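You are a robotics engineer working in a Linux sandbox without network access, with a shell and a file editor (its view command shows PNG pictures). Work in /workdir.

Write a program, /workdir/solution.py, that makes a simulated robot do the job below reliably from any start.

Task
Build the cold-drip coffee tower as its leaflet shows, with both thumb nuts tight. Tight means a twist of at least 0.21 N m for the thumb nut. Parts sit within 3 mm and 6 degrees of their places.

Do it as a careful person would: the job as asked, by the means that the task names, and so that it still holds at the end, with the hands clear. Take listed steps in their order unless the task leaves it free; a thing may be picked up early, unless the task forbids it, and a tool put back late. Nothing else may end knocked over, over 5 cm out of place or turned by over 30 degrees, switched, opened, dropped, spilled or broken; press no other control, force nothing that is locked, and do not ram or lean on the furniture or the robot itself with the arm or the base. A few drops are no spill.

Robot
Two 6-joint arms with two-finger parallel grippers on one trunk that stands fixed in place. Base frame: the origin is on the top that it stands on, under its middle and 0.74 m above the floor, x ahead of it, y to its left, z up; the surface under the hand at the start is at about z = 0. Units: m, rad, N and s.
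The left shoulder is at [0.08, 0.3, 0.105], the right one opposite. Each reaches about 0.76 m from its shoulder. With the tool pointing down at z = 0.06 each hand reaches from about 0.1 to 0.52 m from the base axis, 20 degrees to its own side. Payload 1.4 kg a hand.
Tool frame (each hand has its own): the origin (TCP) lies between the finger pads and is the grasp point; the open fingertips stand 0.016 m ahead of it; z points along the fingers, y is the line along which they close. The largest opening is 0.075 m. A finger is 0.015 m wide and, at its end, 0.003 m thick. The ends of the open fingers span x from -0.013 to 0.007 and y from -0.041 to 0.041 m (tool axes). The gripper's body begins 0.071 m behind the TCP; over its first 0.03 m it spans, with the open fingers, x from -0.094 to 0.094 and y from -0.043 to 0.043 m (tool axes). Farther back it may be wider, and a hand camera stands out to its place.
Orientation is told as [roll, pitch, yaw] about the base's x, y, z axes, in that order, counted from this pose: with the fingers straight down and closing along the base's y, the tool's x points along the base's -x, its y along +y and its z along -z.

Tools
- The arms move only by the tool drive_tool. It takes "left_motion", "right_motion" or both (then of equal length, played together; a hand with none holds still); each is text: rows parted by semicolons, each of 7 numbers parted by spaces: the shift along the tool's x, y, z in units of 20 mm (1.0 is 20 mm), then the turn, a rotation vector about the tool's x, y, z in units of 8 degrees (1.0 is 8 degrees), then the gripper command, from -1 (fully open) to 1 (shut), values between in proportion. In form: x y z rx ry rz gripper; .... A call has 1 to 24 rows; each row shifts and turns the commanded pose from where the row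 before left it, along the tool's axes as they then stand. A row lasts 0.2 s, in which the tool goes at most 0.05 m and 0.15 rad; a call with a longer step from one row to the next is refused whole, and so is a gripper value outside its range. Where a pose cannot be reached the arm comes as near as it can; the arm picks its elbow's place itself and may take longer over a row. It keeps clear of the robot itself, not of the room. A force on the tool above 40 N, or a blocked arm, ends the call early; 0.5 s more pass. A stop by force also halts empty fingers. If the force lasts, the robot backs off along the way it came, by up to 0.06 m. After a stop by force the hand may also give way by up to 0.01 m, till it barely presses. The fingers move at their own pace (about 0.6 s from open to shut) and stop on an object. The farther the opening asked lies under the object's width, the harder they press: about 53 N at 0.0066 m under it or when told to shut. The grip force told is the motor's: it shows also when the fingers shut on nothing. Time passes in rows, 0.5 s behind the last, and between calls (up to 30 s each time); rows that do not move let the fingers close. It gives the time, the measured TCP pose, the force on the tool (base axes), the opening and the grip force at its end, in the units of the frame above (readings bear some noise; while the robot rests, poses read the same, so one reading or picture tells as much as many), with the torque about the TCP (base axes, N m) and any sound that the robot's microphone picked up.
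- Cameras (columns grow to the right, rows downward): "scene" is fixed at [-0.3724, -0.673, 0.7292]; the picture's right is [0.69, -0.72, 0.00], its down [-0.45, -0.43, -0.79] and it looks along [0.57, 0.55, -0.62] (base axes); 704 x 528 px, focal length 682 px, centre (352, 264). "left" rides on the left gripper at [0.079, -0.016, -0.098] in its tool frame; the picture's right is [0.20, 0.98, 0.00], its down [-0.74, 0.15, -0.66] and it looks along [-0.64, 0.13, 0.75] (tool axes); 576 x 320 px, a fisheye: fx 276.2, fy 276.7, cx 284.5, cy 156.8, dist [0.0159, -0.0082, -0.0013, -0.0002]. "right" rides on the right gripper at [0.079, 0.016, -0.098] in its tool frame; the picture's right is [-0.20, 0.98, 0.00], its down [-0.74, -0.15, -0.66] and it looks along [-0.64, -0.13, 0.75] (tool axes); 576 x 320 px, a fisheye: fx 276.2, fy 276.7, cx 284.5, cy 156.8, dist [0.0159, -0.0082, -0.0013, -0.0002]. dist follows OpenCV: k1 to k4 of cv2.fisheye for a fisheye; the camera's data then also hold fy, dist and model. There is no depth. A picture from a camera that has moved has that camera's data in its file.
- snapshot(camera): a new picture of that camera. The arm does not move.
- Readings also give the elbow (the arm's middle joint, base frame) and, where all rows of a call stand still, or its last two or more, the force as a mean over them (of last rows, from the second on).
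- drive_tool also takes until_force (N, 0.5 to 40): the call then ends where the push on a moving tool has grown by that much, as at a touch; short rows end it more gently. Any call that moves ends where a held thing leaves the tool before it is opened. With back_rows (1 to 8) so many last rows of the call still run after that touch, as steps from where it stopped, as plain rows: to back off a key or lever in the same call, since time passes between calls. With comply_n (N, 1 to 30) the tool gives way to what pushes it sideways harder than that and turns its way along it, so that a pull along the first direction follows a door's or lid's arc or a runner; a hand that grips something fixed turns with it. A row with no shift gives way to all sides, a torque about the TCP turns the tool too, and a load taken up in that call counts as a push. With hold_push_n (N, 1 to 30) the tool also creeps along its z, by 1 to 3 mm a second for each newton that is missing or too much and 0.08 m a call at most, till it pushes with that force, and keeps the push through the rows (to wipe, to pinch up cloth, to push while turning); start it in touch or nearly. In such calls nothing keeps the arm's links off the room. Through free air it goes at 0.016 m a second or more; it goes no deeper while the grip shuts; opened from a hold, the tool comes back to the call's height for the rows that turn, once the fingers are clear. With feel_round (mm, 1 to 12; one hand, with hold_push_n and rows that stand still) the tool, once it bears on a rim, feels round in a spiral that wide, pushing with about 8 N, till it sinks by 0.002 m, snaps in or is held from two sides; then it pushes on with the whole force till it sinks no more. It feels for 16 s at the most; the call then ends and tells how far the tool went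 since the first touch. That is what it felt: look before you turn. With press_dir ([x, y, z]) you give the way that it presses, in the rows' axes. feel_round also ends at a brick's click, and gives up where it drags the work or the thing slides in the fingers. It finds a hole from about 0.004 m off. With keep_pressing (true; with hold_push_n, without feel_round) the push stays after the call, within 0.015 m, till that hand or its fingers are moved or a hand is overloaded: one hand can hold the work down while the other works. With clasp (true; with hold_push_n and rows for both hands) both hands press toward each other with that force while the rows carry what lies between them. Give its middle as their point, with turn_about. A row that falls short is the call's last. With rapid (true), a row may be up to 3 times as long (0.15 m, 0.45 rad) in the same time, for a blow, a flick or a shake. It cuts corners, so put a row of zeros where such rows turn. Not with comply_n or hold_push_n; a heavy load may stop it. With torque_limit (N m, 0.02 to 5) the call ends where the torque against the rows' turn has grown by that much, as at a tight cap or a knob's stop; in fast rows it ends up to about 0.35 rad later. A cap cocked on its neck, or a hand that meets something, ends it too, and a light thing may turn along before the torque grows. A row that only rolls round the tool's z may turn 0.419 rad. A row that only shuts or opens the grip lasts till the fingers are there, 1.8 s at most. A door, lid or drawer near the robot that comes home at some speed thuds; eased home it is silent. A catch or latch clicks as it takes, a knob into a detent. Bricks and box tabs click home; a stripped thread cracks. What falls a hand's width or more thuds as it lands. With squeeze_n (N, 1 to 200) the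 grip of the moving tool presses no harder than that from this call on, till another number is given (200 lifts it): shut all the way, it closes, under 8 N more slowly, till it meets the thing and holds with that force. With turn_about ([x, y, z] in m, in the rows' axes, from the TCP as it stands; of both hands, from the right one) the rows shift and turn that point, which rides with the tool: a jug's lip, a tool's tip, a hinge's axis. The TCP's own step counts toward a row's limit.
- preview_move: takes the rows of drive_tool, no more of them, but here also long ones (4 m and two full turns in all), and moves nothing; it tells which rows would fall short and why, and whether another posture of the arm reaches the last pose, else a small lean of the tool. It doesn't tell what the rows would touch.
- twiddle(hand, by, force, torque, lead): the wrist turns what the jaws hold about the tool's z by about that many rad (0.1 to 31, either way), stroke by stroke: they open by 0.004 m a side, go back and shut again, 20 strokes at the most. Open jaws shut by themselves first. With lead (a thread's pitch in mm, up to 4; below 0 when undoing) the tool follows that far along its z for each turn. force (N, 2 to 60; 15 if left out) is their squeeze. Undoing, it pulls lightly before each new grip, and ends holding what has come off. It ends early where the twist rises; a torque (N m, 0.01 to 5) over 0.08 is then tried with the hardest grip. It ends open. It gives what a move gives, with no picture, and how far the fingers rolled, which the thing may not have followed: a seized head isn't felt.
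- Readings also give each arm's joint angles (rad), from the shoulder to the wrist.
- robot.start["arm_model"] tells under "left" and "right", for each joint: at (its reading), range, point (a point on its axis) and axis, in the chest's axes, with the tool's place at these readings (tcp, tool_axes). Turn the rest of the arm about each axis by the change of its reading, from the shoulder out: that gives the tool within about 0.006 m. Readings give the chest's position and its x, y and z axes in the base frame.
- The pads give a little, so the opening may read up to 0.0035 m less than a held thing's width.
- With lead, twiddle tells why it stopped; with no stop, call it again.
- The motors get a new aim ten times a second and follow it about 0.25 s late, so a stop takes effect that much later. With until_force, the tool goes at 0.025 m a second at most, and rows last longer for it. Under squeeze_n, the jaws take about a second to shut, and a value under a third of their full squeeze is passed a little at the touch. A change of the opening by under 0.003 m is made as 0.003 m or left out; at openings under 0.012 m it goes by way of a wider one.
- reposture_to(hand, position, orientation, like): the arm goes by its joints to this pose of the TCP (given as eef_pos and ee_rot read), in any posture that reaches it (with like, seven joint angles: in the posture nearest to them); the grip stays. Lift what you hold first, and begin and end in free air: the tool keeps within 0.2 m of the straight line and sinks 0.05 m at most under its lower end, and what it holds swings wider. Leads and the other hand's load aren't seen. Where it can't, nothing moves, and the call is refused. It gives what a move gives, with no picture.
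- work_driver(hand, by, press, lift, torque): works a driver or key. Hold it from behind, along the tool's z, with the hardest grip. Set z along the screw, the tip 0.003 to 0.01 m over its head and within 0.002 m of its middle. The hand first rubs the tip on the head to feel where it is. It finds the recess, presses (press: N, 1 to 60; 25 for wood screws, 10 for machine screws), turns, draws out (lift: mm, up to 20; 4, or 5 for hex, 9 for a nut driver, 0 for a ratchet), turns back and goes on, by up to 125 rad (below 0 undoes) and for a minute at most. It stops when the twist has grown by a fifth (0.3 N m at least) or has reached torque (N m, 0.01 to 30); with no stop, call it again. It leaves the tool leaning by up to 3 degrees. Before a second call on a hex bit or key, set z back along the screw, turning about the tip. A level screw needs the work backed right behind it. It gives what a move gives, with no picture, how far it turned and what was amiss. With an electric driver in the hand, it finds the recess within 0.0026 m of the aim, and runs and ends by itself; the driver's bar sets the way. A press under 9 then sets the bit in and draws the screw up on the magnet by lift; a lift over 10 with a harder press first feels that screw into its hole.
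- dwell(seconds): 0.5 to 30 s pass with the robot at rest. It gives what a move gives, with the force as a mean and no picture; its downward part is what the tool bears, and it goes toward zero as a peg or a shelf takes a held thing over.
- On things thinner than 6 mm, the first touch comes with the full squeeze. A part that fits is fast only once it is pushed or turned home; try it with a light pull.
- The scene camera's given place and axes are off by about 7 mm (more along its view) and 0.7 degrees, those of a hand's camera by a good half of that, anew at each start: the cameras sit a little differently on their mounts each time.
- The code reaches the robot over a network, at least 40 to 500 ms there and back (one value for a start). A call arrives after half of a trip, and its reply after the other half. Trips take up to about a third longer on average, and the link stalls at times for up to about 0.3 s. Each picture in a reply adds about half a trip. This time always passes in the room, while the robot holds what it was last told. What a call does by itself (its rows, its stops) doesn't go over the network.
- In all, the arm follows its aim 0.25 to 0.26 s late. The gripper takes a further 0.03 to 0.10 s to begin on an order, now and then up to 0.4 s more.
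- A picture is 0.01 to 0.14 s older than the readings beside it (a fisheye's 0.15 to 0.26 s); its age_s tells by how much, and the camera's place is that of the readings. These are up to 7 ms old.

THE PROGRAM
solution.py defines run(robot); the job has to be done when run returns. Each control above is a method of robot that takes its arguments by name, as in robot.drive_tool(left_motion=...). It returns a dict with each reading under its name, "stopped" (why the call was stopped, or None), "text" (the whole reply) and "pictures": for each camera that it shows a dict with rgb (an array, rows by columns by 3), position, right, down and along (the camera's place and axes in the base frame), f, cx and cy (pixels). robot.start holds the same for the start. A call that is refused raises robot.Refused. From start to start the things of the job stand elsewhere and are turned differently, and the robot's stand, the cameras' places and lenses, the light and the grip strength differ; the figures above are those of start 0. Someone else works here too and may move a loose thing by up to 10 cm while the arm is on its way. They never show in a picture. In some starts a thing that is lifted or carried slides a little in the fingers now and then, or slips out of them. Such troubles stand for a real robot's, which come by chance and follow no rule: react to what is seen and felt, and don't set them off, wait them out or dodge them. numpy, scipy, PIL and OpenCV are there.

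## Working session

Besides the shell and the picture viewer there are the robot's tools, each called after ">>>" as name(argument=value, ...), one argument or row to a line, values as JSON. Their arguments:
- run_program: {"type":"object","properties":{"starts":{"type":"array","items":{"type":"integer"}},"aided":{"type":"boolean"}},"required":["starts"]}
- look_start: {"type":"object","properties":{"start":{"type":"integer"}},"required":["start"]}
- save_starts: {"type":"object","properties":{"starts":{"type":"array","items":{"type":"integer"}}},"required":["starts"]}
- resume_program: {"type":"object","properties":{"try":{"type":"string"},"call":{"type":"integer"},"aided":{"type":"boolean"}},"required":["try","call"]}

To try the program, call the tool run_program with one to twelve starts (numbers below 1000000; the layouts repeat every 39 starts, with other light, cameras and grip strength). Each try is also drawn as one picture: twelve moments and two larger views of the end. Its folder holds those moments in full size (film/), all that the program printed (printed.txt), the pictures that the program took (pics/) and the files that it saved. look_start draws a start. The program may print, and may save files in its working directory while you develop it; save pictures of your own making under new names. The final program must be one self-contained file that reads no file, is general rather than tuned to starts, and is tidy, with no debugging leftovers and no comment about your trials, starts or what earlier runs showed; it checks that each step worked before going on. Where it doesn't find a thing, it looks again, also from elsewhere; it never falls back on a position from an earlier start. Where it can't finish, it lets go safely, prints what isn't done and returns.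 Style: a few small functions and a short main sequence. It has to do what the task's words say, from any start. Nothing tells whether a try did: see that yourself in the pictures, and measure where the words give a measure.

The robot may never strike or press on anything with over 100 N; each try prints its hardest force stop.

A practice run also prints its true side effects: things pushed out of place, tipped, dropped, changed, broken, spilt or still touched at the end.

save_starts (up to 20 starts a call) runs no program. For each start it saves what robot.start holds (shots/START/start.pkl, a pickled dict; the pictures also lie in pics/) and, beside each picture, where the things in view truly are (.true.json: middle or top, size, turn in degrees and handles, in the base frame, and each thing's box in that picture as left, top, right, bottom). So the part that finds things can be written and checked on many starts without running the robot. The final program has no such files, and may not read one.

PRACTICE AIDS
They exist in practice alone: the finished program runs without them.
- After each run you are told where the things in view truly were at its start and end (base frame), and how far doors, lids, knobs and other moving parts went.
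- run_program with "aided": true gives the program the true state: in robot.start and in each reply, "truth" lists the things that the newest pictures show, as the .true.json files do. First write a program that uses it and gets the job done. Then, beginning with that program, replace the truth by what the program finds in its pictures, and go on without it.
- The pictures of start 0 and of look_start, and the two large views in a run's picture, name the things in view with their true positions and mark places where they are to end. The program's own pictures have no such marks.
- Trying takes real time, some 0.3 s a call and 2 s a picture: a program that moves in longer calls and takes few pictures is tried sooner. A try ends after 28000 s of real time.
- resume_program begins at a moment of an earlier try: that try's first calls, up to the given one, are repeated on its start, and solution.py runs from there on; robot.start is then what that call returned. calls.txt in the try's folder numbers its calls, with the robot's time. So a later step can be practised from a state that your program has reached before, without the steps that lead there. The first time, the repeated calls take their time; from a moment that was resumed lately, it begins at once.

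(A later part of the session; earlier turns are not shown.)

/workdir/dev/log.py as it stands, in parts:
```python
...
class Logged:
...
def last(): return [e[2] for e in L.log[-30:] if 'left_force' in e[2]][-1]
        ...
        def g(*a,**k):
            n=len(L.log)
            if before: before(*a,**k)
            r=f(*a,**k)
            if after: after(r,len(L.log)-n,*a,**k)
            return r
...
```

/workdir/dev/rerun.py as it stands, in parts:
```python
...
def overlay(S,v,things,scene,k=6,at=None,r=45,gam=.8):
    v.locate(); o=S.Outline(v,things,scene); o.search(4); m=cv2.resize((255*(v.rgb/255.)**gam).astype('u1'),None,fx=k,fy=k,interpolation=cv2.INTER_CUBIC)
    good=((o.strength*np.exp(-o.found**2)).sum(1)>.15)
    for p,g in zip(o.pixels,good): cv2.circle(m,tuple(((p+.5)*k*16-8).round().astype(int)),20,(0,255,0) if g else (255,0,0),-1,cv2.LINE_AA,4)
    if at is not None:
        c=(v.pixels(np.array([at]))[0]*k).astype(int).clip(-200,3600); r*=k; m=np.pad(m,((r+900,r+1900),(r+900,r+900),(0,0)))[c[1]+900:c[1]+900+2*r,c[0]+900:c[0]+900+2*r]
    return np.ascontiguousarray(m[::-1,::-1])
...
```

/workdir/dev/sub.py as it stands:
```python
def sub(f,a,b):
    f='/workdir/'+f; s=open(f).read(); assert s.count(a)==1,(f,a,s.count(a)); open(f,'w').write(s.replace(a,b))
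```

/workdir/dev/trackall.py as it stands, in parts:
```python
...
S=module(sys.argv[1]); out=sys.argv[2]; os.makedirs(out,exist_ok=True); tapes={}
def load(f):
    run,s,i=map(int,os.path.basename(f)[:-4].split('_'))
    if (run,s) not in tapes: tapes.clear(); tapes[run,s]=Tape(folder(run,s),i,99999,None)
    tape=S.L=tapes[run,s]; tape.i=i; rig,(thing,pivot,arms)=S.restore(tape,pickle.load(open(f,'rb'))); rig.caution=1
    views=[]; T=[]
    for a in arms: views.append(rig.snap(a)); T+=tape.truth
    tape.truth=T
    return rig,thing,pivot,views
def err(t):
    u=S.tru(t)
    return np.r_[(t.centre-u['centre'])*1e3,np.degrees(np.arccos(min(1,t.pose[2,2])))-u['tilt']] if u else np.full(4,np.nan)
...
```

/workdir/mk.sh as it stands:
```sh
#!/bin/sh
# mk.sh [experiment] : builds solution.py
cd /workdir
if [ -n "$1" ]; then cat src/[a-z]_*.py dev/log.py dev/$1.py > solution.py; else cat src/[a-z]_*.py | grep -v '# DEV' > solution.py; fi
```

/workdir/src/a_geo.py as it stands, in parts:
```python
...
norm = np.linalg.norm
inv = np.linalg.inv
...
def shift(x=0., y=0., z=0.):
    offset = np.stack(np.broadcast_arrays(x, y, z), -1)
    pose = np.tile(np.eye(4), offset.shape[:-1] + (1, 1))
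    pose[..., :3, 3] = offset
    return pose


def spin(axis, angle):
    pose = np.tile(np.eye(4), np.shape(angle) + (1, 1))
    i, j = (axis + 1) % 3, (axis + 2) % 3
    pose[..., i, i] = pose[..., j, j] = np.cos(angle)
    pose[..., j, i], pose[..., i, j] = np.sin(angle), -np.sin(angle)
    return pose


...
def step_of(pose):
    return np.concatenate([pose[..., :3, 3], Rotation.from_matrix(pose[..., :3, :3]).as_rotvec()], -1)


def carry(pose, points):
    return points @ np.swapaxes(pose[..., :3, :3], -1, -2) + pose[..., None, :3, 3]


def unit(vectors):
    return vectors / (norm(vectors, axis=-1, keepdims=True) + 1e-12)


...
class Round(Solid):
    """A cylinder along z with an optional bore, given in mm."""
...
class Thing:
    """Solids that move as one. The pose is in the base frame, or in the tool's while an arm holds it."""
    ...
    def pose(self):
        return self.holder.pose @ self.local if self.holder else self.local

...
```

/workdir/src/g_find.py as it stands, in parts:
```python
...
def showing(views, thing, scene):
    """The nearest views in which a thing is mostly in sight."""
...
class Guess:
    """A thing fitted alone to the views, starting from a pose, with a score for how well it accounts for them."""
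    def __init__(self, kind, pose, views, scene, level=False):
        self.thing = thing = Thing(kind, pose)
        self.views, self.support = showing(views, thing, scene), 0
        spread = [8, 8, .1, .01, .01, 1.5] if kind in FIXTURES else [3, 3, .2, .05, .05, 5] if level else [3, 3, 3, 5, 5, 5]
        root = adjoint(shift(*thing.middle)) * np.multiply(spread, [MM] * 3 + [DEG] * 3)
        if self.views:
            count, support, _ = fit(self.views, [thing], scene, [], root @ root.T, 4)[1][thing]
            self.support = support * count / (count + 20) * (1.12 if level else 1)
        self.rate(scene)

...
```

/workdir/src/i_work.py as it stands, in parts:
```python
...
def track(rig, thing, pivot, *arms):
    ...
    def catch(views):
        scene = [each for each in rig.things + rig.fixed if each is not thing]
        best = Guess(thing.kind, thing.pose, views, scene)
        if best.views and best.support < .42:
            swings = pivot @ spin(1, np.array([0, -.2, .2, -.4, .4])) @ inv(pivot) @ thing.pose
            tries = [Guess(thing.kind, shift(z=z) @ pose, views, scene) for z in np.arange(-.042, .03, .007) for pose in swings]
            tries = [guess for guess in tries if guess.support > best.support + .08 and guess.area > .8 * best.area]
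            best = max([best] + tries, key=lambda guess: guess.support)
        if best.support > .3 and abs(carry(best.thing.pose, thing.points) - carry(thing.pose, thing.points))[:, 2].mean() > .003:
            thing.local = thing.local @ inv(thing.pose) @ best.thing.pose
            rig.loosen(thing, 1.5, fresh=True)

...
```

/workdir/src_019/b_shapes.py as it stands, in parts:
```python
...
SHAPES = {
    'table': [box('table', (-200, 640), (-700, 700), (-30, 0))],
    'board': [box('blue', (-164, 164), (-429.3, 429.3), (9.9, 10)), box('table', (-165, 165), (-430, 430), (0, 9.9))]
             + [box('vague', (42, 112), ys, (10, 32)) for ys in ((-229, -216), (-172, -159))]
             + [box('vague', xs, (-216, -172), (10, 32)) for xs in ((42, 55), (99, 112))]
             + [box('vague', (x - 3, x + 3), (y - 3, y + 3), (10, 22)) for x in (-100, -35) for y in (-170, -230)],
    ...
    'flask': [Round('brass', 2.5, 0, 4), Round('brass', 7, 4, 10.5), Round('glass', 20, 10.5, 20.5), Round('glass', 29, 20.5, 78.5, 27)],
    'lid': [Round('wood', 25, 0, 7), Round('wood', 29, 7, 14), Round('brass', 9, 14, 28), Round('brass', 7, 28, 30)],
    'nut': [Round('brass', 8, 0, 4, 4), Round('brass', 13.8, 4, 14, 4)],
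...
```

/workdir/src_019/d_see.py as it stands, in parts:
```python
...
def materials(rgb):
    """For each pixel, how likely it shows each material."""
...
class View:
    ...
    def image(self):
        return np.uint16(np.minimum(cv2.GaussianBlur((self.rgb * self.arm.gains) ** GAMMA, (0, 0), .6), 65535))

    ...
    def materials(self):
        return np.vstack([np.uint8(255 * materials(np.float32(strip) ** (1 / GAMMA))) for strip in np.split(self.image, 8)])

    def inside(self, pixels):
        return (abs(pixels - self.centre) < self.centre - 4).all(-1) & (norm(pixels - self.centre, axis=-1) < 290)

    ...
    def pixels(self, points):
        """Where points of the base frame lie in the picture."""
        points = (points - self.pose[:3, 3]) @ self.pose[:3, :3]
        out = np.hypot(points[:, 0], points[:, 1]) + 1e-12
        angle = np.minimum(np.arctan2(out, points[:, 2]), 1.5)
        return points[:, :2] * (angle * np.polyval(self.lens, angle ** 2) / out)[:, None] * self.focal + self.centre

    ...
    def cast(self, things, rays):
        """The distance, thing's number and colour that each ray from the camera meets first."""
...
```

```bash
cd /workdir; cat > dev/trackpic.py <<'EOF'
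import sys; sys.argv,names=[sys.argv[0],sys.argv[1],'/tmp/x'],sys.argv[2:]
sys.path.insert(0,'/workdir/dev')
from trackall import *
ims=[]
for n in names:
    rig,thing,pivot,views=load('/workdir/cases/%s.pkl'%n); scene=[e for e in rig.things+rig.fixed if e is not thing]
    for v in views[:1]:
        raw=overlay(S,v,[thing],scene,k=3,at=thing.centre,r=75); ims.append(raw)
rows=[np.hstack(ims[i:i+4]+[ims[0]*0]*(4-len(ims[i:i+4]))) for i in range(0,len(ims),4)]
cv2.imwrite('/workdir/pics/tk.png',np.vstack(rows)[...,::-1])
EOF
export OMP_NUM_THREADS=1 OPENBLAS_NUM_THREADS=1; python dev/trackpic.py src_019 018_40_1041 018_59_0998 018_63_0981 018_73_1005 019_86_0970 019_91_1098 019_96_0897 018_56_0918
```

```text
(no output)
```

View /workdir/pics/tk.png

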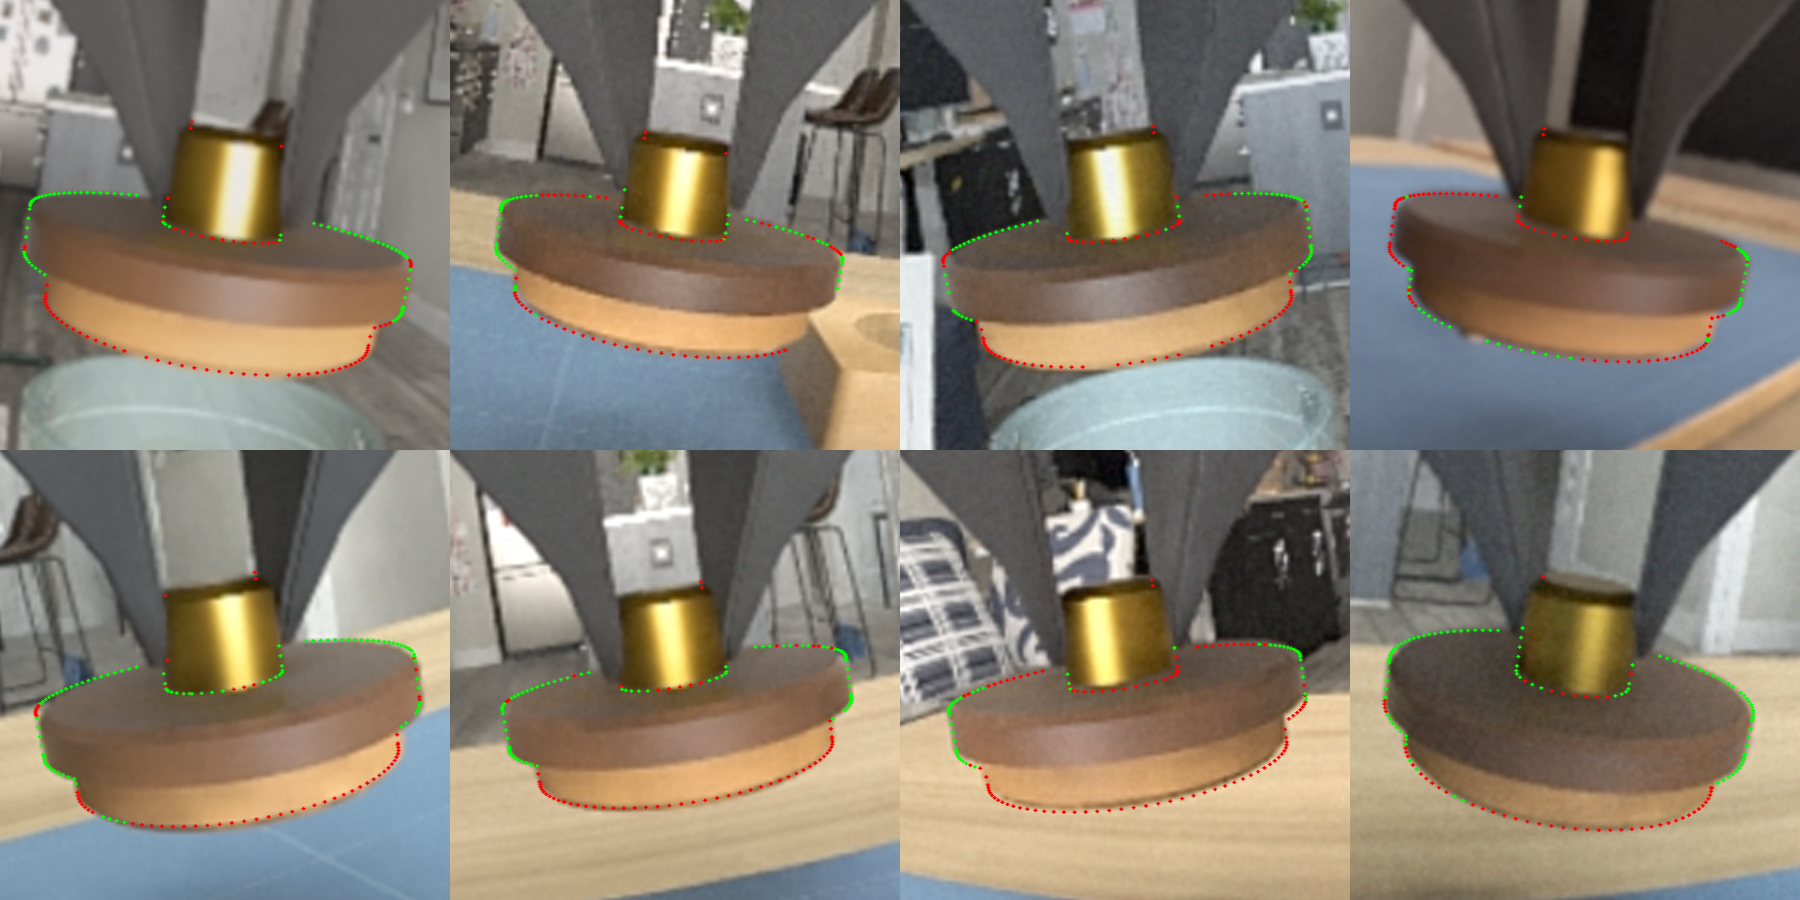

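```bash
cd /workdir; export OMP_NUM_THREADS=1 OPENBLAS_NUM_THREADS=1; cat > /tmp/cork.py <<'EOF'
import sys; sys.argv=[sys.argv[0],'src_019','/tmp/x']
sys.path.insert(0,'/workdir/dev')
from trackall import *
A=[]
for f in sorted(glob.glob('/workdir/tk0/*.pkl')):
    c=pickle.load(open(f,'rb'))
    if c['kind']!='lid' or not c['held'] or abs(c['prior'][3])>2: continue
    rig,thing,pivot,views=load('/workdir/cases/'+os.path.basename(f))
    for v in views:
        a=np.linspace(0,6.28,60); P=S.carry(thing.pose,np.c_[.025*np.cos(a),.025*np.sin(a),.003+0*a]); eye=v.pose[:3,3]
        r=v.cast([thing]+v.limbs,S.unit((P-eye)@v.pose[:3,:3]))[0]; ok=(abs(r-np.linalg.norm(P-eye,axis=1))<.0005)&v.inside(v.pixels(P))&((S.unit(P-thing.pose[:3,3])*S.unit(eye-P)).sum(1)>.4)
        if ok.sum()<4: continue
        px=v.pixels(P[ok]).round().astype(int); rgb=np.float32(v.image[px[:,1],px[:,0]])**.5; R,G,B=np.log(rgb+8).T
        A.append(np.r_[np.median([R-B,G-(R+B)/2,(R+G+B)/3],1),S.materials(rgb).mean(0)])
A=np.array(A); print(len(A)); print(np.percentile(A[:,:3],[5,25,50,75,95],axis=0)); print(dict(zip(S.TINTS,A[:,3:].mean(0).round(2))))
EOF
python /tmp/cork.py;  python dev/trackpic.py src_019 019_78_0279 019_78_0298 019_83_0276 019_85_0399 018_55_0095 018_75_0656 018_75_0699 019_92_0217
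```

```text
106
[[0.0106 0.0446 4.1893]
 [0.0586 0.0567 4.7667]
 [0.6374 0.0668 4.9819]
 [0.7885 0.0834 5.2116]
 [0.8279 0.1049 5.3498]]
{'blue': np.float32(0.0), 'table': np.float32(0.1), 'wood': np.float32(0.05), 'brass': np.float32(0.02), 'glass': np.float32(0.16), 'orange': np.float32(0.45), 'steel': np.float32(0.03), 'dark': np.float32(0.02), 'paper': np.float32(0.18)}
```

View /workdir/pics/tk.png

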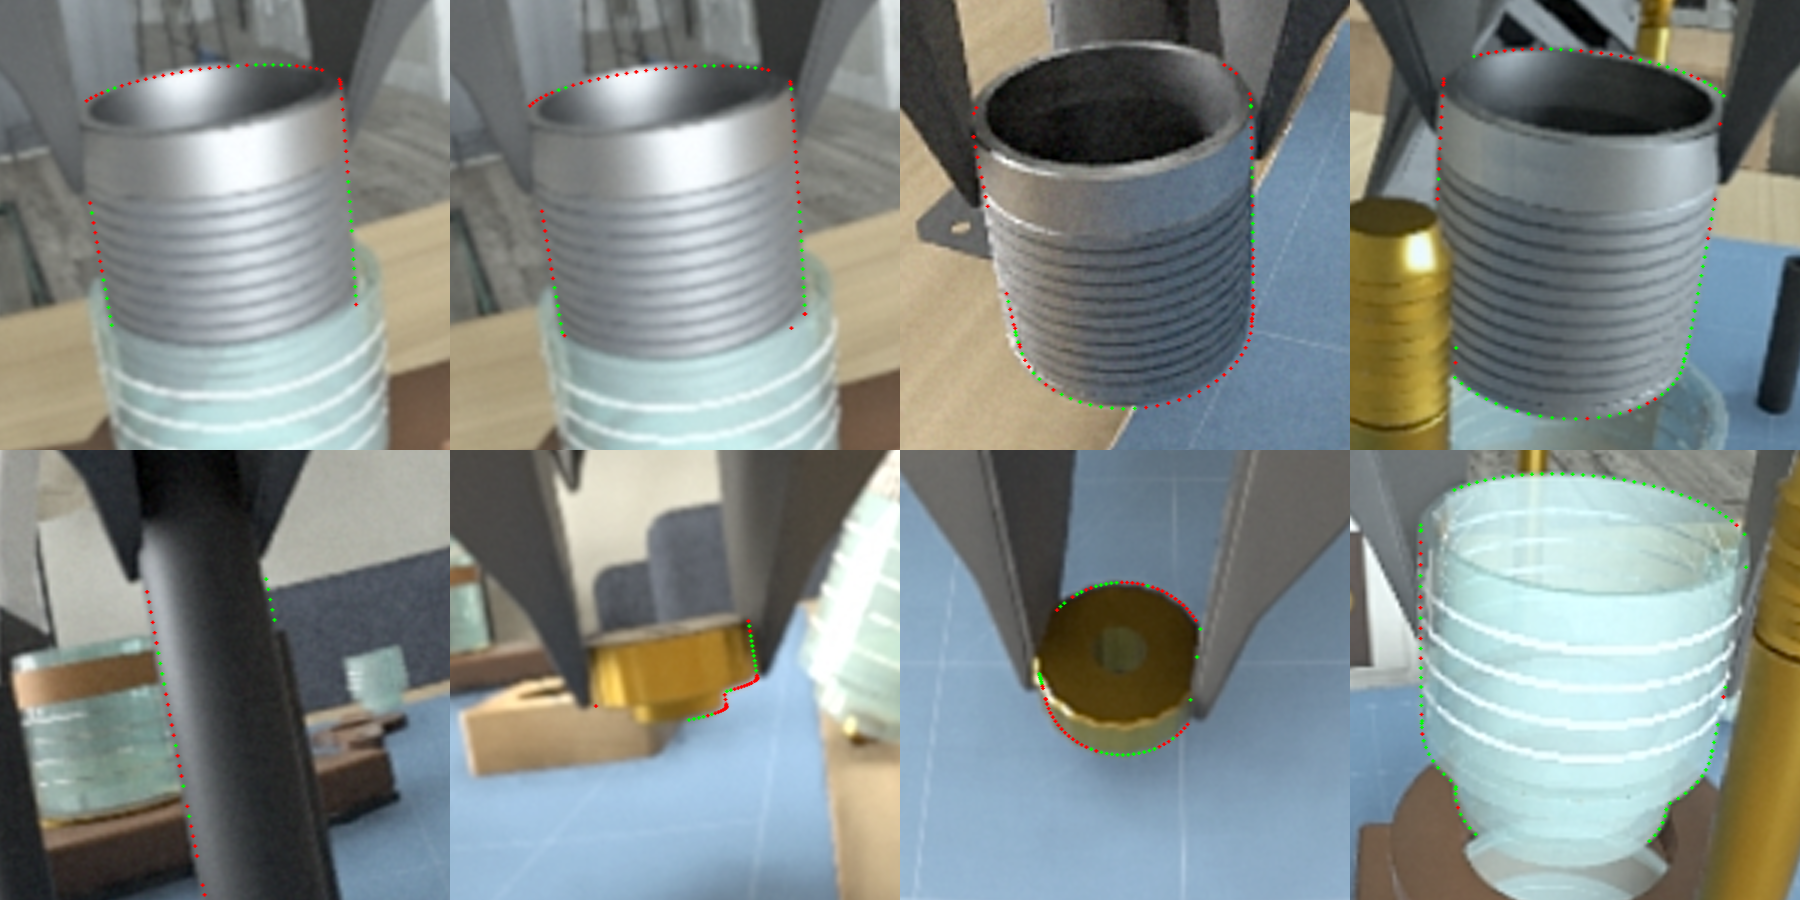

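```bash
cd /workdir; export OMP_NUM_THREADS=1 OPENBLAS_NUM_THREADS=1; cat > dev/modeltest.py <<'EOF'
# support and drift of the loose fit from right priors, for variants of a shape
import sys; kind=sys.argv[1]; variants=sys.argv[2:]; sys.argv=[sys.argv[0],'src','/tmp/x']
sys.path.insert(0,'/workdir/dev')
from trackall import *
fit=S.fit; last=[None]
def spy(*a): r=fit(*a); last[0]=list(r[1].values())[0]; return r
S.fit=spy; R={v:[] for v in variants}
for f in sorted(glob.glob('/workdir/tk0/*.pkl')):
    c=pickle.load(open(f,'rb'))
    if c['kind']!=kind or not abs(c['prior'][3])<2.5 or not abs(c['prior'][2]-1)<2.5 or not c['here']['views'] or c['here']['area']<20e-6: continue
    rig,thing,pivot,views=load('/workdir/cases/'+os.path.basename(f)); scene=[e for e in rig.things+rig.fixed if e is not thing]
    for v in variants:
        S.SHAPES[kind]=eval(v,vars(S)); g=S.Guess(kind,thing.pose,views,scene); d=S.step_of(S.inv(thing.pose)@g.thing.pose)
        R[v].append([*last[0],np.linalg.norm(g.thing.centre-thing.centre)*1e3,(g.thing.centre-thing.centre)[2]*1e3,abs(err(g.thing)[3])])
for v in variants:
    A=np.array(R[v]); print(v,len(A)); print(np.nanpercentile(A,[3,15,50,85,97],axis=0).T.round(2).tolist())
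EOF
python dev/modeltest.py lid "[Round('wood',25,0,7),Round('wood',29,7,14),Round('brass',9,14,28),Round('brass',7,28,30)]" "[Round('orange',25,0,7),Round('wood',29,7,14),Round('brass',9,14,28),Round('brass',7,28,30)]" "[Round('orange',24.5,0,7),Round('wood',29,7,14),Round('brass',9,14,28),Round('brass',7,28,30)]" "[Round('orange',25,.7,7),Round('wood',29,7,14),Round('brass',9,14,28),Round('brass',7,28,30)]"  "[Round('orange',25,0,6),Round('wood',29,6,14),Round('brass',9,14,28),Round('brass',7,28,30)]" "[Round('orange',25,0,8),Round('wood',29,8,14),Round('brass',9,14,28),Round('brass',7,28,30)]" > /tmp/a.txt &
python dev/modeltest.py strainer "[Round('steel',21.5,0,3),Round('steel',21.7,3,45.5,19.5)]" "[Round('steel',21.5,0,3),Round('steel',21.7,3,45.5,19.5),Round('dark',19.6,3,45.4,19.4)]" "[Round('steel',21,0,3),Round('steel',21,3,35,19),Round('steel',22,35,45.5,19)]" "[Round('steel',21,0,3),Round('steel',21,3,35,19),Round('steel',22,35,45.5,19),Round('dark',19.1,3,45.4,18.9)]" > /tmp/b.txt; wait; cat /tmp/a.txt /tmp/b.txt
```

```text
[Round('wood',25,0,7),Round('wood',29,7,14),Round('brass',9,14,28),Round('brass',7,28,30)] 91
[[104.7, 136.5, 173.0, 223.5, 259.3], [0.33, 0.37, 0.6, 0.7, 0.75], [0.27, 0.36, 0.58, 0.7, 0.75], [0.18, 0.36, 0.85, 3.01, 4.26], [-1.63, -0.44, 0.09, 1.93, 3.29], [0.1, 0.27, 0.67, 7.22, 12.24]]
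[Round('orange',25,0,7),Round('wood',29,7,14),Round('brass',9,14,28),Round('brass',7,28,30)] 91
[[121.4, 159.0, 184.0, 256.0, 312.3], [0.46, 0.55, 0.64, 0.71, 0.75], [0.45, 0.54, 0.64, 0.71, 0.75], [0.17, 0.33, 0.64, 1.56, 2.77], [-0.95, -0.38, 0.1, 0.57, 1.16], [0.04, 0.16, 0.45, 0.86, 2.03]]
[Round('orange',24.5,0,7),Round('wood',29,7,14),Round('brass',9,14,28),Round('brass',7,28,30)] 91
[[120.0, 155.0, 184.0, 255.0, 312.8], [0.45, 0.54, 0.64, 0.71, 0.75], [0.43, 0.51, 0.62, 0.71, 0.75], [0.19, 0.33, 0.68, 1.35, 2.82], [-0.92, -0.35, 0.1, 0.54, 1.06], [0.03, 0.14, 0.43, 0.9, 1.9]]
[Round('orange',25,.7,7),Round('wood',29,7,14),Round('brass',9,14,28),Round('brass',7,28,30)] 91
[[115.1, 158.0, 181.0, 257.0, 309.3], [0.47, 0.51, 0.64, 0.71, 0.75], [0.44, 0.52, 0.62, 0.71, 0.75], [0.26, 0.48, 0.76, 1.47, 2.56], [-0.59, -0.03, 0.44, 0.9, 1.35], [0.06, 0.19, 0.47, 0.89, 2.92]]
[Round('orange',25,0,6),Round('wood',29,6,14),Round('brass',9,14,28),Round('brass',7,28,30)] 91
[[117.1, 147.0, 179.0, 261.5, 306.8], [0.42, 0.48, 0.59, 0.68, 0.71], [0.43, 0.47, 0.55, 0.63, 0.67], [0.3, 0.45, 0.74, 1.69, 3.07], [-0.93, -0.3, 0.33, 0.88, 1.37], [0.12, 0.37, 1.42, 2.06, 3.54]]
[Round('orange',25,0,8),Round('wood',29,8,14),Round('brass',9,14,28),Round('brass',7,28,30)] 91
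[[120.8, 157.0, 186.0, 257.0, 308.3], [0.44, 0.53, 0.62, 0.7, 0.73], [0.45, 0.52, 0.6, 0.67, 0.71], [0.2, 0.39, 0.69, 1.41, 2.25], [-0.78, -0.5, -0.26, 0.13, 0.58], [0.06, 0.24, 0.56, 1.14, 1.68]]
[Round('steel',21.5,0,3),Round('steel',21.7,3,45.5,19.5)] 108
[[52.05, 71.05, 96.5, 154.75, 181.0], [0.39, 0.52, 0.6, 0.68, 0.74], [0.51, 0.57, 0.68, 0.75, 0.8], [0.14, 0.31, 0.85, 1.6, 2.49], [-0.99, -0.4, 0.08, 0.64, 1.13], [0.05, 0.26, 0.83, 2.18, 3.7]]
[Round('steel',21.5,0,3),Round('steel',21.7,3,45.5,19.5),Round('dark',19.6,3,45.4,19.4)] 108
[[129.89, 175.15, 217.0, 264.0, 285.0], [0.12, 0.19, 0.31, 0.41, 0.46], [0.34, 0.44, 0.6, 0.66, 0.75], [0.17, 0.31, 0.86, 1.99, 2.88], [-1.33, -0.27, 0.28, 0.83, 1.54], [0.07, 0.31, 0.68, 1.82, 4.55]]
[Round('steel',21,0,3),Round('steel',21,3,35,19),Round('steel',22,35,45.5,19)] 108
[[68.42, 83.05, 106.0, 167.65, 199.95], [0.37, 0.46, 0.55, 0.62, 0.65], [0.43, 0.48, 0.55, 0.64, 0.72], [0.55, 0.9, 1.52, 2.4, 4.25], [-1.49, -0.83, -0.17, 1.0, 1.91], [0.19, 0.55, 2.2, 4.28, 5.61]]
[Round('steel',21,0,3),Round('steel',21,3,35,19),Round('steel',22,35,45.5,19),Round('dark',19.1,3,45.4,18.9)] 108
[[152.2, 221.05, 266.5, 310.95, 347.74], [0.16, 0.19, 0.27, 0.33, 0.4], [0.28, 0.34, 0.42, 0.52, 0.63], [0.63, 0.85, 1.32, 2.68, 4.68], [-1.3, -0.63, 0.17, 0.99, 1.84], [0.05, 0.29, 0.97, 3.2, 5.96]]
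```

```bash
cd /workdir; export OMP_NUM_THREADS=1 OPENBLAS_NUM_THREADS=1; python - <<'EOF'
import sys; sys.path.insert(0,'/workdir/dev')
from sub import sub
sub('src/b_shapes.py',"[Round('wood', 25, 0, 7), Round('wood', 29, 7, 14),","[Round('orange', 25, 0, 7.3), Round('wood', 29, 7.3, 14),")
EOF
cat > dev/tracksyn.py <<'EOF'
# as trackall, with the prior made wrong on purpose
import sys; part=int(sys.argv[1]); sys.argv=[sys.argv[0],'src','/workdir/tk1']
sys.path.insert(0,'/workdir/dev')
from trackall import *
fit=S.fit; last=[None]
def spy(*a): r=fit(*a); last[0]=list(r[1].values())[0]; return r
S.fit=spy; F=sorted(glob.glob('/workdir/tk0/*.pkl')); rng=np.random.default_rng(part)
for n,f in enumerate(F):
    c=pickle.load(open(f,'rb'))
    if n%2!=part or not abs(c['prior'][3])<2.5 or not abs(c['prior'][2]-1)<2.5 or not c['here']['views'] or c['here']['area']<20e-6: continue
    modes=['ok']*(c['kind']=='lid')+['syn']*(rng.random()<(.12 if c['held'] else .3))
    if not modes: continue
    rig,thing,pivot,views=load('/workdir/cases/'+os.path.basename(f)); scene=[e for e in rig.things+rig.fixed if e is not thing]; true=S.Thing(thing.kind,thing.pose)
    for mode in modes:
        if mode=='syn':
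            z,a=(rng.choice([-1,1])*rng.uniform(.004,.013),rng.choice([0,1])*rng.normal(0,.15)) if c['held'] else (-rng.uniform(.004,.025),0)
            thing.local=thing.local@S.inv(thing.pose)@S.shift(z=z)@pivot@S.spin(1,a)@S.inv(pivot)@true.pose
        def rec(pose):
            last[0]=(0,0,0); g=S.Guess(thing.kind,pose,views,scene)
            return dict(n=last[0][0],col=last[0][1],sharp=last[0][2],sup=g.support,area=g.area,views=len(g.views),err=err(g.thing),pose=g.thing.pose,
              off=np.linalg.norm(S.carry(g.thing.pose,np.array([[0,0,0],2*thing.middle]))-S.carry(true.pose,np.array([[0,0,0],2*thing.middle])),axis=1).max(),
              dz=abs(S.carry(g.thing.pose,thing.points)-S.carry(thing.pose,thing.points))[:,2].mean())
        here=rec(thing.pose); tries=[]
        if here['views'] and here['sup']<.55:
            swings=pivot@S.spin(1,np.array([0,-.2,.2,-.4,.4]))@S.inv(pivot)@thing.pose
            tries=[rec(S.shift(z=z)@p) for z in np.arange(-.042,.03,.007) for p in swings]
        pickle.dump(dict(kind=thing.kind,held=c['held'],prior=err(thing),here=here,tries=tries,arms=len(views),syn=(z,a) if mode=='syn' else None),open(out+'/%s_%s'%(mode,os.path.basename(f)),'wb'))
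EOF
(timeout 570 python dev/tracksyn.py 0 & timeout 570 python dev/tracksyn.py 1; wait); ls tk1 | wc -l;  ls tk1 | tail -1
```

```text
280
syn_019_96_0880.pkl
```

```bash
cd /workdir; cat > dev/trackrule.py <<'EOF'
import sys,glob,pickle,numpy as np
L=lambda p:{f.split('/')[-1][:-4]:pickle.load(open(f,'rb')) for f in sorted(glob.glob(p))}
real={k:c for k,c in L('tk0/*.pkl').items() if c['kind']!='lid' and abs(c['prior'][3])<6 and abs(c['prior'][2]-1)<4}; real.update(L('tk1/ok_*.pkl')); syn=L('tk1/syn_*.pkl')
def old(c):
    b=c['here']
    if b['views'] and b['sup']<.42: b=max([b]+[g for g in c['tries'] if g['sup']>b['sup']+.08 and g['area']>.8*b['area']],key=lambda g:g['sup'])
    return b if b['sup']>.3 and b['dz']>.003 else None
def rule(trig,gain,need,needhere,w=.5,k=20):
    sc=lambda g:((1-w)*g['col']+w*g['sharp'])*g['n']/(g['n']+k)
    def f(c):
        h=b=c['here']
        if b['views'] and sc(b)<trig: b=max([b]+[g for g in c['tries'] if sc(g)>max(need,sc(b)+gain) and g['area']>.8*b['area']],key=sc)
        return b if sc(b)>needhere and b['dz']>.003 else None
    return f
def bad(e): return np.hypot(e[2]-1,.45*e[3])
def rate(name,f):
    fp=[k for k,c in real.items() if (j:=f(c)) and bad(j['err'])>bad(c['prior'])+2.5]
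    out=''
    for held in True,False:
        R=[(j['off'] if (j:=f(c)) else -1) for c in syn.values() if c['held']==held]; R=np.array(R)
        out+=' | %s ok %d none %d wrong %d'%('HR'[not held],((R>=0)&(R<.004)).sum(),(R<0).sum(),(R>=.004).sum())
    print(name,'false',len(fp),out,fp if len(fp)<4 else '')
print(len(real),len(syn)); rate('old',old)
for a in (.42,.08,.3,.3),(.42,.12,.45,.45),(.45,.1,.42,.42),(.45,.1,.45,.4),(.5,.1,.45,.4),(.5,.1,.45,.35),(.5,.12,.43,.3),(.5,.08,.47,.42),(.5,.14,.4,.4),(.5,.1,.45,.4,.7),(.5,.1,.45,.4,1),(.5,.12,.5,.45,.5,8): rate(a,rule(*a))
EOF
python dev/trackrule.py
```

```text
1362 189
old false 7  | H ok 94 none 11 wrong 5 | R ok 53 none 20 wrong 6 
(0.42, 0.08, 0.3, 0.3) false 3  | H ok 95 none 9 wrong 6 | R ok 54 none 19 wrong 6 ['018_55_0099', '018_75_0699', '019_83_0276']
(0.42, 0.12, 0.45, 0.45) false 1  | H ok 92 none 13 wrong 5 | R ok 53 none 22 wrong 4 ['018_75_0699']
(0.45, 0.1, 0.42, 0.42) false 1  | H ok 96 none 9 wrong 5 | R ok 57 none 18 wrong 4 ['018_75_0699']
(0.45, 0.1, 0.45, 0.4) false 1  | H ok 96 none 9 wrong 5 | R ok 56 none 19 wrong 4 ['018_75_0699']
(0.5, 0.1, 0.45, 0.4) false 1  | H ok 98 none 8 wrong 4 | R ok 60 none 15 wrong 4 ['018_75_0699']
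(0.5, 0.1, 0.45, 0.35) false 1  | H ok 99 none 7 wrong 4 | R ok 60 none 15 wrong 4 ['018_75_0699']
(0.5, 0.12, 0.43, 0.3) false 1  | H ok 97 none 8 wrong 5 | R ok 60 none 14 wrong 5 ['018_75_0699']
(0.5, 0.08, 0.47, 0.42) false 0  | H ok 98 none 7 wrong 5 | R ok 61 none 15 wrong 3 []
(0.5, 0.14, 0.4, 0.4) false 0  | H ok 95 none 10 wrong 5 | R ok 57 none 17 wrong 5 []
(0.5, 0.1, 0.45, 0.4, 0.7) false 1  | H ok 97 none 7 wrong 6 | R ok 61 none 14 wrong 4 ['018_75_0699']
(0.5, 0.1, 0.45, 0.4, 1) false 2  | H ok 95 none 9 wrong 6 | R ok 60 none 14 wrong 5 ['018_75_0699', '019_83_0276']
(0.5, 0.12, 0.5, 0.45, 0.5, 8) false 1  | H ok 96 none 9 wrong 5 | R ok 55 none 19 wrong 5 ['018_75_0699']
```

```bash
cd /workdir; export OMP_NUM_THREADS=1 OPENBLAS_NUM_THREADS=1; python - <<'EOF'
import sys; sys.path.insert(0,'/workdir/dev')
from sub import sub
sub('src/g_find.py','''        self.views, self.support = showing(views, thing, scene), 0
''','''        self.views, self.support, self.clarity = showing(views, thing, scene), 0, 0
''')
sub('src/g_find.py','''            count, support, _ = fit(self.views, [thing], scene, [], root @ root.T, 4)[1][thing]
            self.support = support * count / (count + 20) * (1.12 if level else 1)
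''','''            count, coloured, sharp = fit(self.views, [thing], scene, [], root @ root.T, 4)[1][thing]
            self.support = coloured * count / (count + 20) * (1.12 if level else 1)
            self.clarity = (coloured + sharp) / 2 * count / (count + 20)
''')
sub('src/i_work.py','''        if best.views and best.support < .42:''','''        if best.views and best.clarity < .5:''')
sub('src/i_work.py','''if guess.support > best.support + .08 and guess.area > .8 * best.area]
            best = max([best] + tries, key=lambda guess: guess.support)
        if best.support > .3 and''','''if guess.clarity > max(.47, best.clarity + .1) and guess.area > .8 * best.area]
            best = max([best] + tries, key=lambda guess: guess.clarity)
        if best.clarity > .4 and''')
EOF
cat dev/fake.py | head -60; cat dev/dettest.py; ls -d runs/01[4-9]* | tr '\n' ' ' | cut -c1-1500
```

```text
# kinematic stand-in for the robot, to test programs offline (no vision: fit is stubbed)
import sys; sys.path.insert(0,'/workdir/dev')
from plantest import *
from scipy.spatial.transform import Rotation
class Fake:
    class Refused(Exception): pass
    def __init__(s,start):
        s.start=dict(start); s.r={k:v for k,v in start.items() if k!='pictures'}; s.r['clock']=0; s.T={}; s.plan={h:S.shift(.06,.3*k,.105) for h,k in S.SIDES.items()}; s.width=lambda h:0
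        for h in s.plan:
            T=S.shift(*start[h+'_eef_pos']); T[:3,:3]=Rotation.from_euler('xyz',start[h+'_ee_rot']).as_matrix(); s.T[h]=T@S.DOWN
        s.q={h:S.solve(s.plan[h],s.T[h]) for h in s.T}; s.rng=np.random.default_rng(1)
    def drive_tool(s,**k):
        for h in s.T:
            if h+'_motion' not in k: continue
            rows=np.array([r.split() for r in k[h+'_motion'].split(';')],float); assert len(rows)<=24
            d=np.array([7,14,16,14,14,14])*1e-3*(1+.1*s.rng.normal(size=6))
            for r in rows:
                st=r[:6]*np.repeat([.02,8*S.DEG],3)
                assert S.norm(st[:3])<=.05 and S.norm(st[3:])<=.15,'ROW TOO LONG'
                s.T[h]=s.T[h]@S.nudge(st); a=S.solve(s.plan[h],s.T[h]); assert np.isfinite(a).all(); s.q[h]=np.clip(s.q[h],a-d,a+d)
            T=S.frames(s.plan[h],s.q[h])[-1]
            s.r[h+'_eef_pos']=T[:3,3].tolist(); s.r[h+'_ee_rot']=Rotation.from_matrix((T@S.DOWN)[:3,:3]).as_euler('xyz').tolist(); w=(1-rows[-1,6])/2*.075; s.r[h+'_gripper_width']=w if w>1e-4 else s.width(h)
        s.r['clock']+=.2*len(rows)+.8
        return dict(s.r,stopped='torque' if 'torque_limit' in k and s.tight() else None,text='')
    def reposture_to(s,hand,**k): s.T[hand]=S.frames(s.plan[hand],s.q[hand])[-1]; return dict(s.r,stopped=None,text='')
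    def snapshot(s,camera): s.r['clock']+=.4; return dict(pictures={camera:s.start['pictures'][camera]},text='',stopped=None)
def faked(n):
    import os; os.makedirs('/tmp/fk',exist_ok=True); os.chdir('/tmp/fk')
    rig=setup(n); F=Fake(rig.robot.start); S.L=rig.robot=S.Logged(F); S.say=S.L.say; S.cv2.imwrite=lambda *a:0; S.fit=lambda v,t,s,a,c,r:(c,{x:(200,.7,.7) for x in t})
    take=S.take
    def tk(rig,g,*a): F.width=lambda h:g.width-.001; return take(rig,g,*a)
    S.take=tk; stroke=S.stroke
    def st(rig,arm,nut,*a):
        F.width=lambda h:.026; F.tight=lambda:nut.local[2,3]<.2052; r=stroke(rig,arm,nut,*a); nut.local[2,3]=max(.205,nut.local[2,3]-.001); return .5 if a[1] and F.tight() else r
    S.stroke=st; S.trace()
    for a in rig.arms: rig.follow(a,S.between(a.q,a.q-[0,0,.65,0,0,0])); rig.grip(a,.004)
    return rig
if __name__=='__main__':
    rig=faked(int(sys.argv[1])); S.Rig.__init__=lambda self,robot:vars(self).update(vars(rig)); S.take_stock=lambda r:None
    if len(sys.argv)>2: exec(open("/workdir/dev/%s.py"%sys.argv[2]).read(),S.__dict__)
    S.final(S.L); print(S.L.clock,time.time()-S.L.t0,len(S.L.log))
import sys,os; sys.path.insert(0,'/workdir/dev')
from replay import *
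def prep(n,s):
    rig,V,log,P=calibrated(n,s); V=V[:28]; rig.covariance=4*P
    for a in rig.arms: a.gains=S.balance([v for v in V if v.arm is a])
    S.L=types.SimpleNamespace(truth=[t for e in log[:46] for t in e[2].get('truth',[])][::-1]); return rig,V
def err(t):
    T=[u for u in S.L.truth if S.KINDS[u['name']]==t.kind]
    if not T: return 999,0
    u=min(T,key=lambda u:S.norm(t.centre-u['centre'])); return S.norm(t.centre-u['centre'])*1e3,np.degrees(np.arccos(min(1,t.pose[2,2])))-u['tilt']
if __name__=='__main__':
  for a in sys.argv[1:]:
    rig,V=prep(*map(int,a.split(':'))); t0=time.time()
    rig.lost=[S.Thing(k,S.shift()) for k in ['board','leaflet','base']+[s.kind for s in S.STEPS]]; miss=[]
    try: S.search(rig,V); miss=[t.kind for t in rig.lost]
    except S.Trouble as e: miss=[str(e)]
    P=[t for t in rig.things if t.kind not in S.FIXTURES and err(t)[0]<900]
    D=np.array([min([np.array(u['centre'])-t.centre for u in S.L.truth if S.KINDS[u['name']]==t.kind],key=S.norm) for t in P]); C=np.array([t.centre for t in P])
    A=np.vstack([np.c_[np.eye(3),np.cross(c,np.eye(3))] for c in C]); w=np.ones(len(A))
    for _ in range(5): x=np.linalg.lstsq(A*w[:,None],D.ravel()*w,rcond=None)[0]; R=(D.ravel()-A@x).reshape(-1,3); w=np.repeat(1/np.hypot(.002,S.norm(R,axis=1)),3)
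    G={g.thing:g for g in rig.guesses}; lo=min(P,key=lambda t:G[t].support)
    print(a,'%.0fs'%(time.time()-t0),'n%d'%len(rig.things),'2nd',[m for m in miss if m],'gauge %.0f'%(S.norm(D,axis=1).mean()*1e3),'low',lo.kind,'%.2f'%G[lo].support,'leaf %.0f'%err(rig.one('leaflet'))[0],'false %.2f'%max([g.support for g in rig.guesses if g.thing not in rig.things and err(g.thing)[0]>20],default=0),
          ' '.join('%s e%.0f t%.0f s%.2f'%(t.kind,S.norm(r)*1e3,err(t)[1],G[t].support) for t,r in zip(P,R) if S.norm(r)>.003 or abs(err(t)[1])>3),flush=True)
    os.makedirs('/workdir/found',exist_ok=True); pickle.dump(([(t.kind,t.pose) for t in rig.things],[x.errors for x in rig.arms]),open('/workdir/found/%s.pkl'%a.split(':')[1],'wb'))
runs/014_start1 runs/014_start11 runs/014_start16 runs/014_start20 runs/014_start23 runs/014_start24 runs/014_start3 runs/014_start34 runs/014_start36 runs/014_start4 runs/014_start5 runs/014_start6 runs/016_start0 runs/016_start1 runs/016_start11 runs/016_start12 runs/016_start17 runs/016_start2 runs/016_start22 runs/016_start3 runs/016_start35 runs/016_start5 runs/016_start9 runs/017_start1 runs/017_start16 runs/017_start2 runs/017_start20 runs/017_start22 runs/017_start24 runs/017_start3 runs/017_start34 runs/017_start36 runs/017_start4 runs/017_start6 runs/018_start40 runs/018_start48 runs/018_start55 runs/018_start56 runs/018_start59 runs/018_start61 runs/018_start62 runs/018_start63 runs/018_start73 runs/018_start75 runs/018_start76 runs/019_start78 runs/019_start83 runs/019_start85 runs/019_start86 runs/019_start88 runs/019_start89 runs/019_start90 runs/019_start91 runs/019_start92 runs/019_start93 runs/019_start96 
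```

```bash
cd /workdir; export OMP_NUM_THREADS=1 OPENBLAS_NUM_THREADS=1; (timeout 560 python dev/dettest.py 18:55 18:73 18:75 19:85 18:59 2>&1 | cut -c1-220) & (timeout 560 python dev/fake.py 7 2>&1 | tail -8;  timeout 300 python dev/fake.py 19 x19 2>&1 | tail -5); wait
```

```text
The tower is built.
1086.5999999999972 65.58946895599365 669
Setback at the tube: no clear way for the left arm.
The tower is built.
1257.7999999999972 68.42695784568787 751
18:55 62s n16 2nd [] gauge 14 low lid 0.57 leaf 36 false 0.00 
18:73 62s n16 2nd [] gauge 7 low nut 0.52 leaf 14 false 0.00 nut e1 t28 s0.52
18:75 66s n16 2nd [] gauge 9 low flask 0.57 leaf 5 false 0.00 
19:85 54s n16 2nd [] gauge 12 low lid 0.54 leaf 18 false 0.00 
18:59 55s n16 2nd [] gauge 5 low nut 0.60 leaf 10 false 0.00 
```

```bash
cd /workdir; cp -r src src_020; ./mk.sh full; python -m py_compile solution.py && echo ok; cat dev/full.py; pgrep -af python | head
```

```text
ok
```

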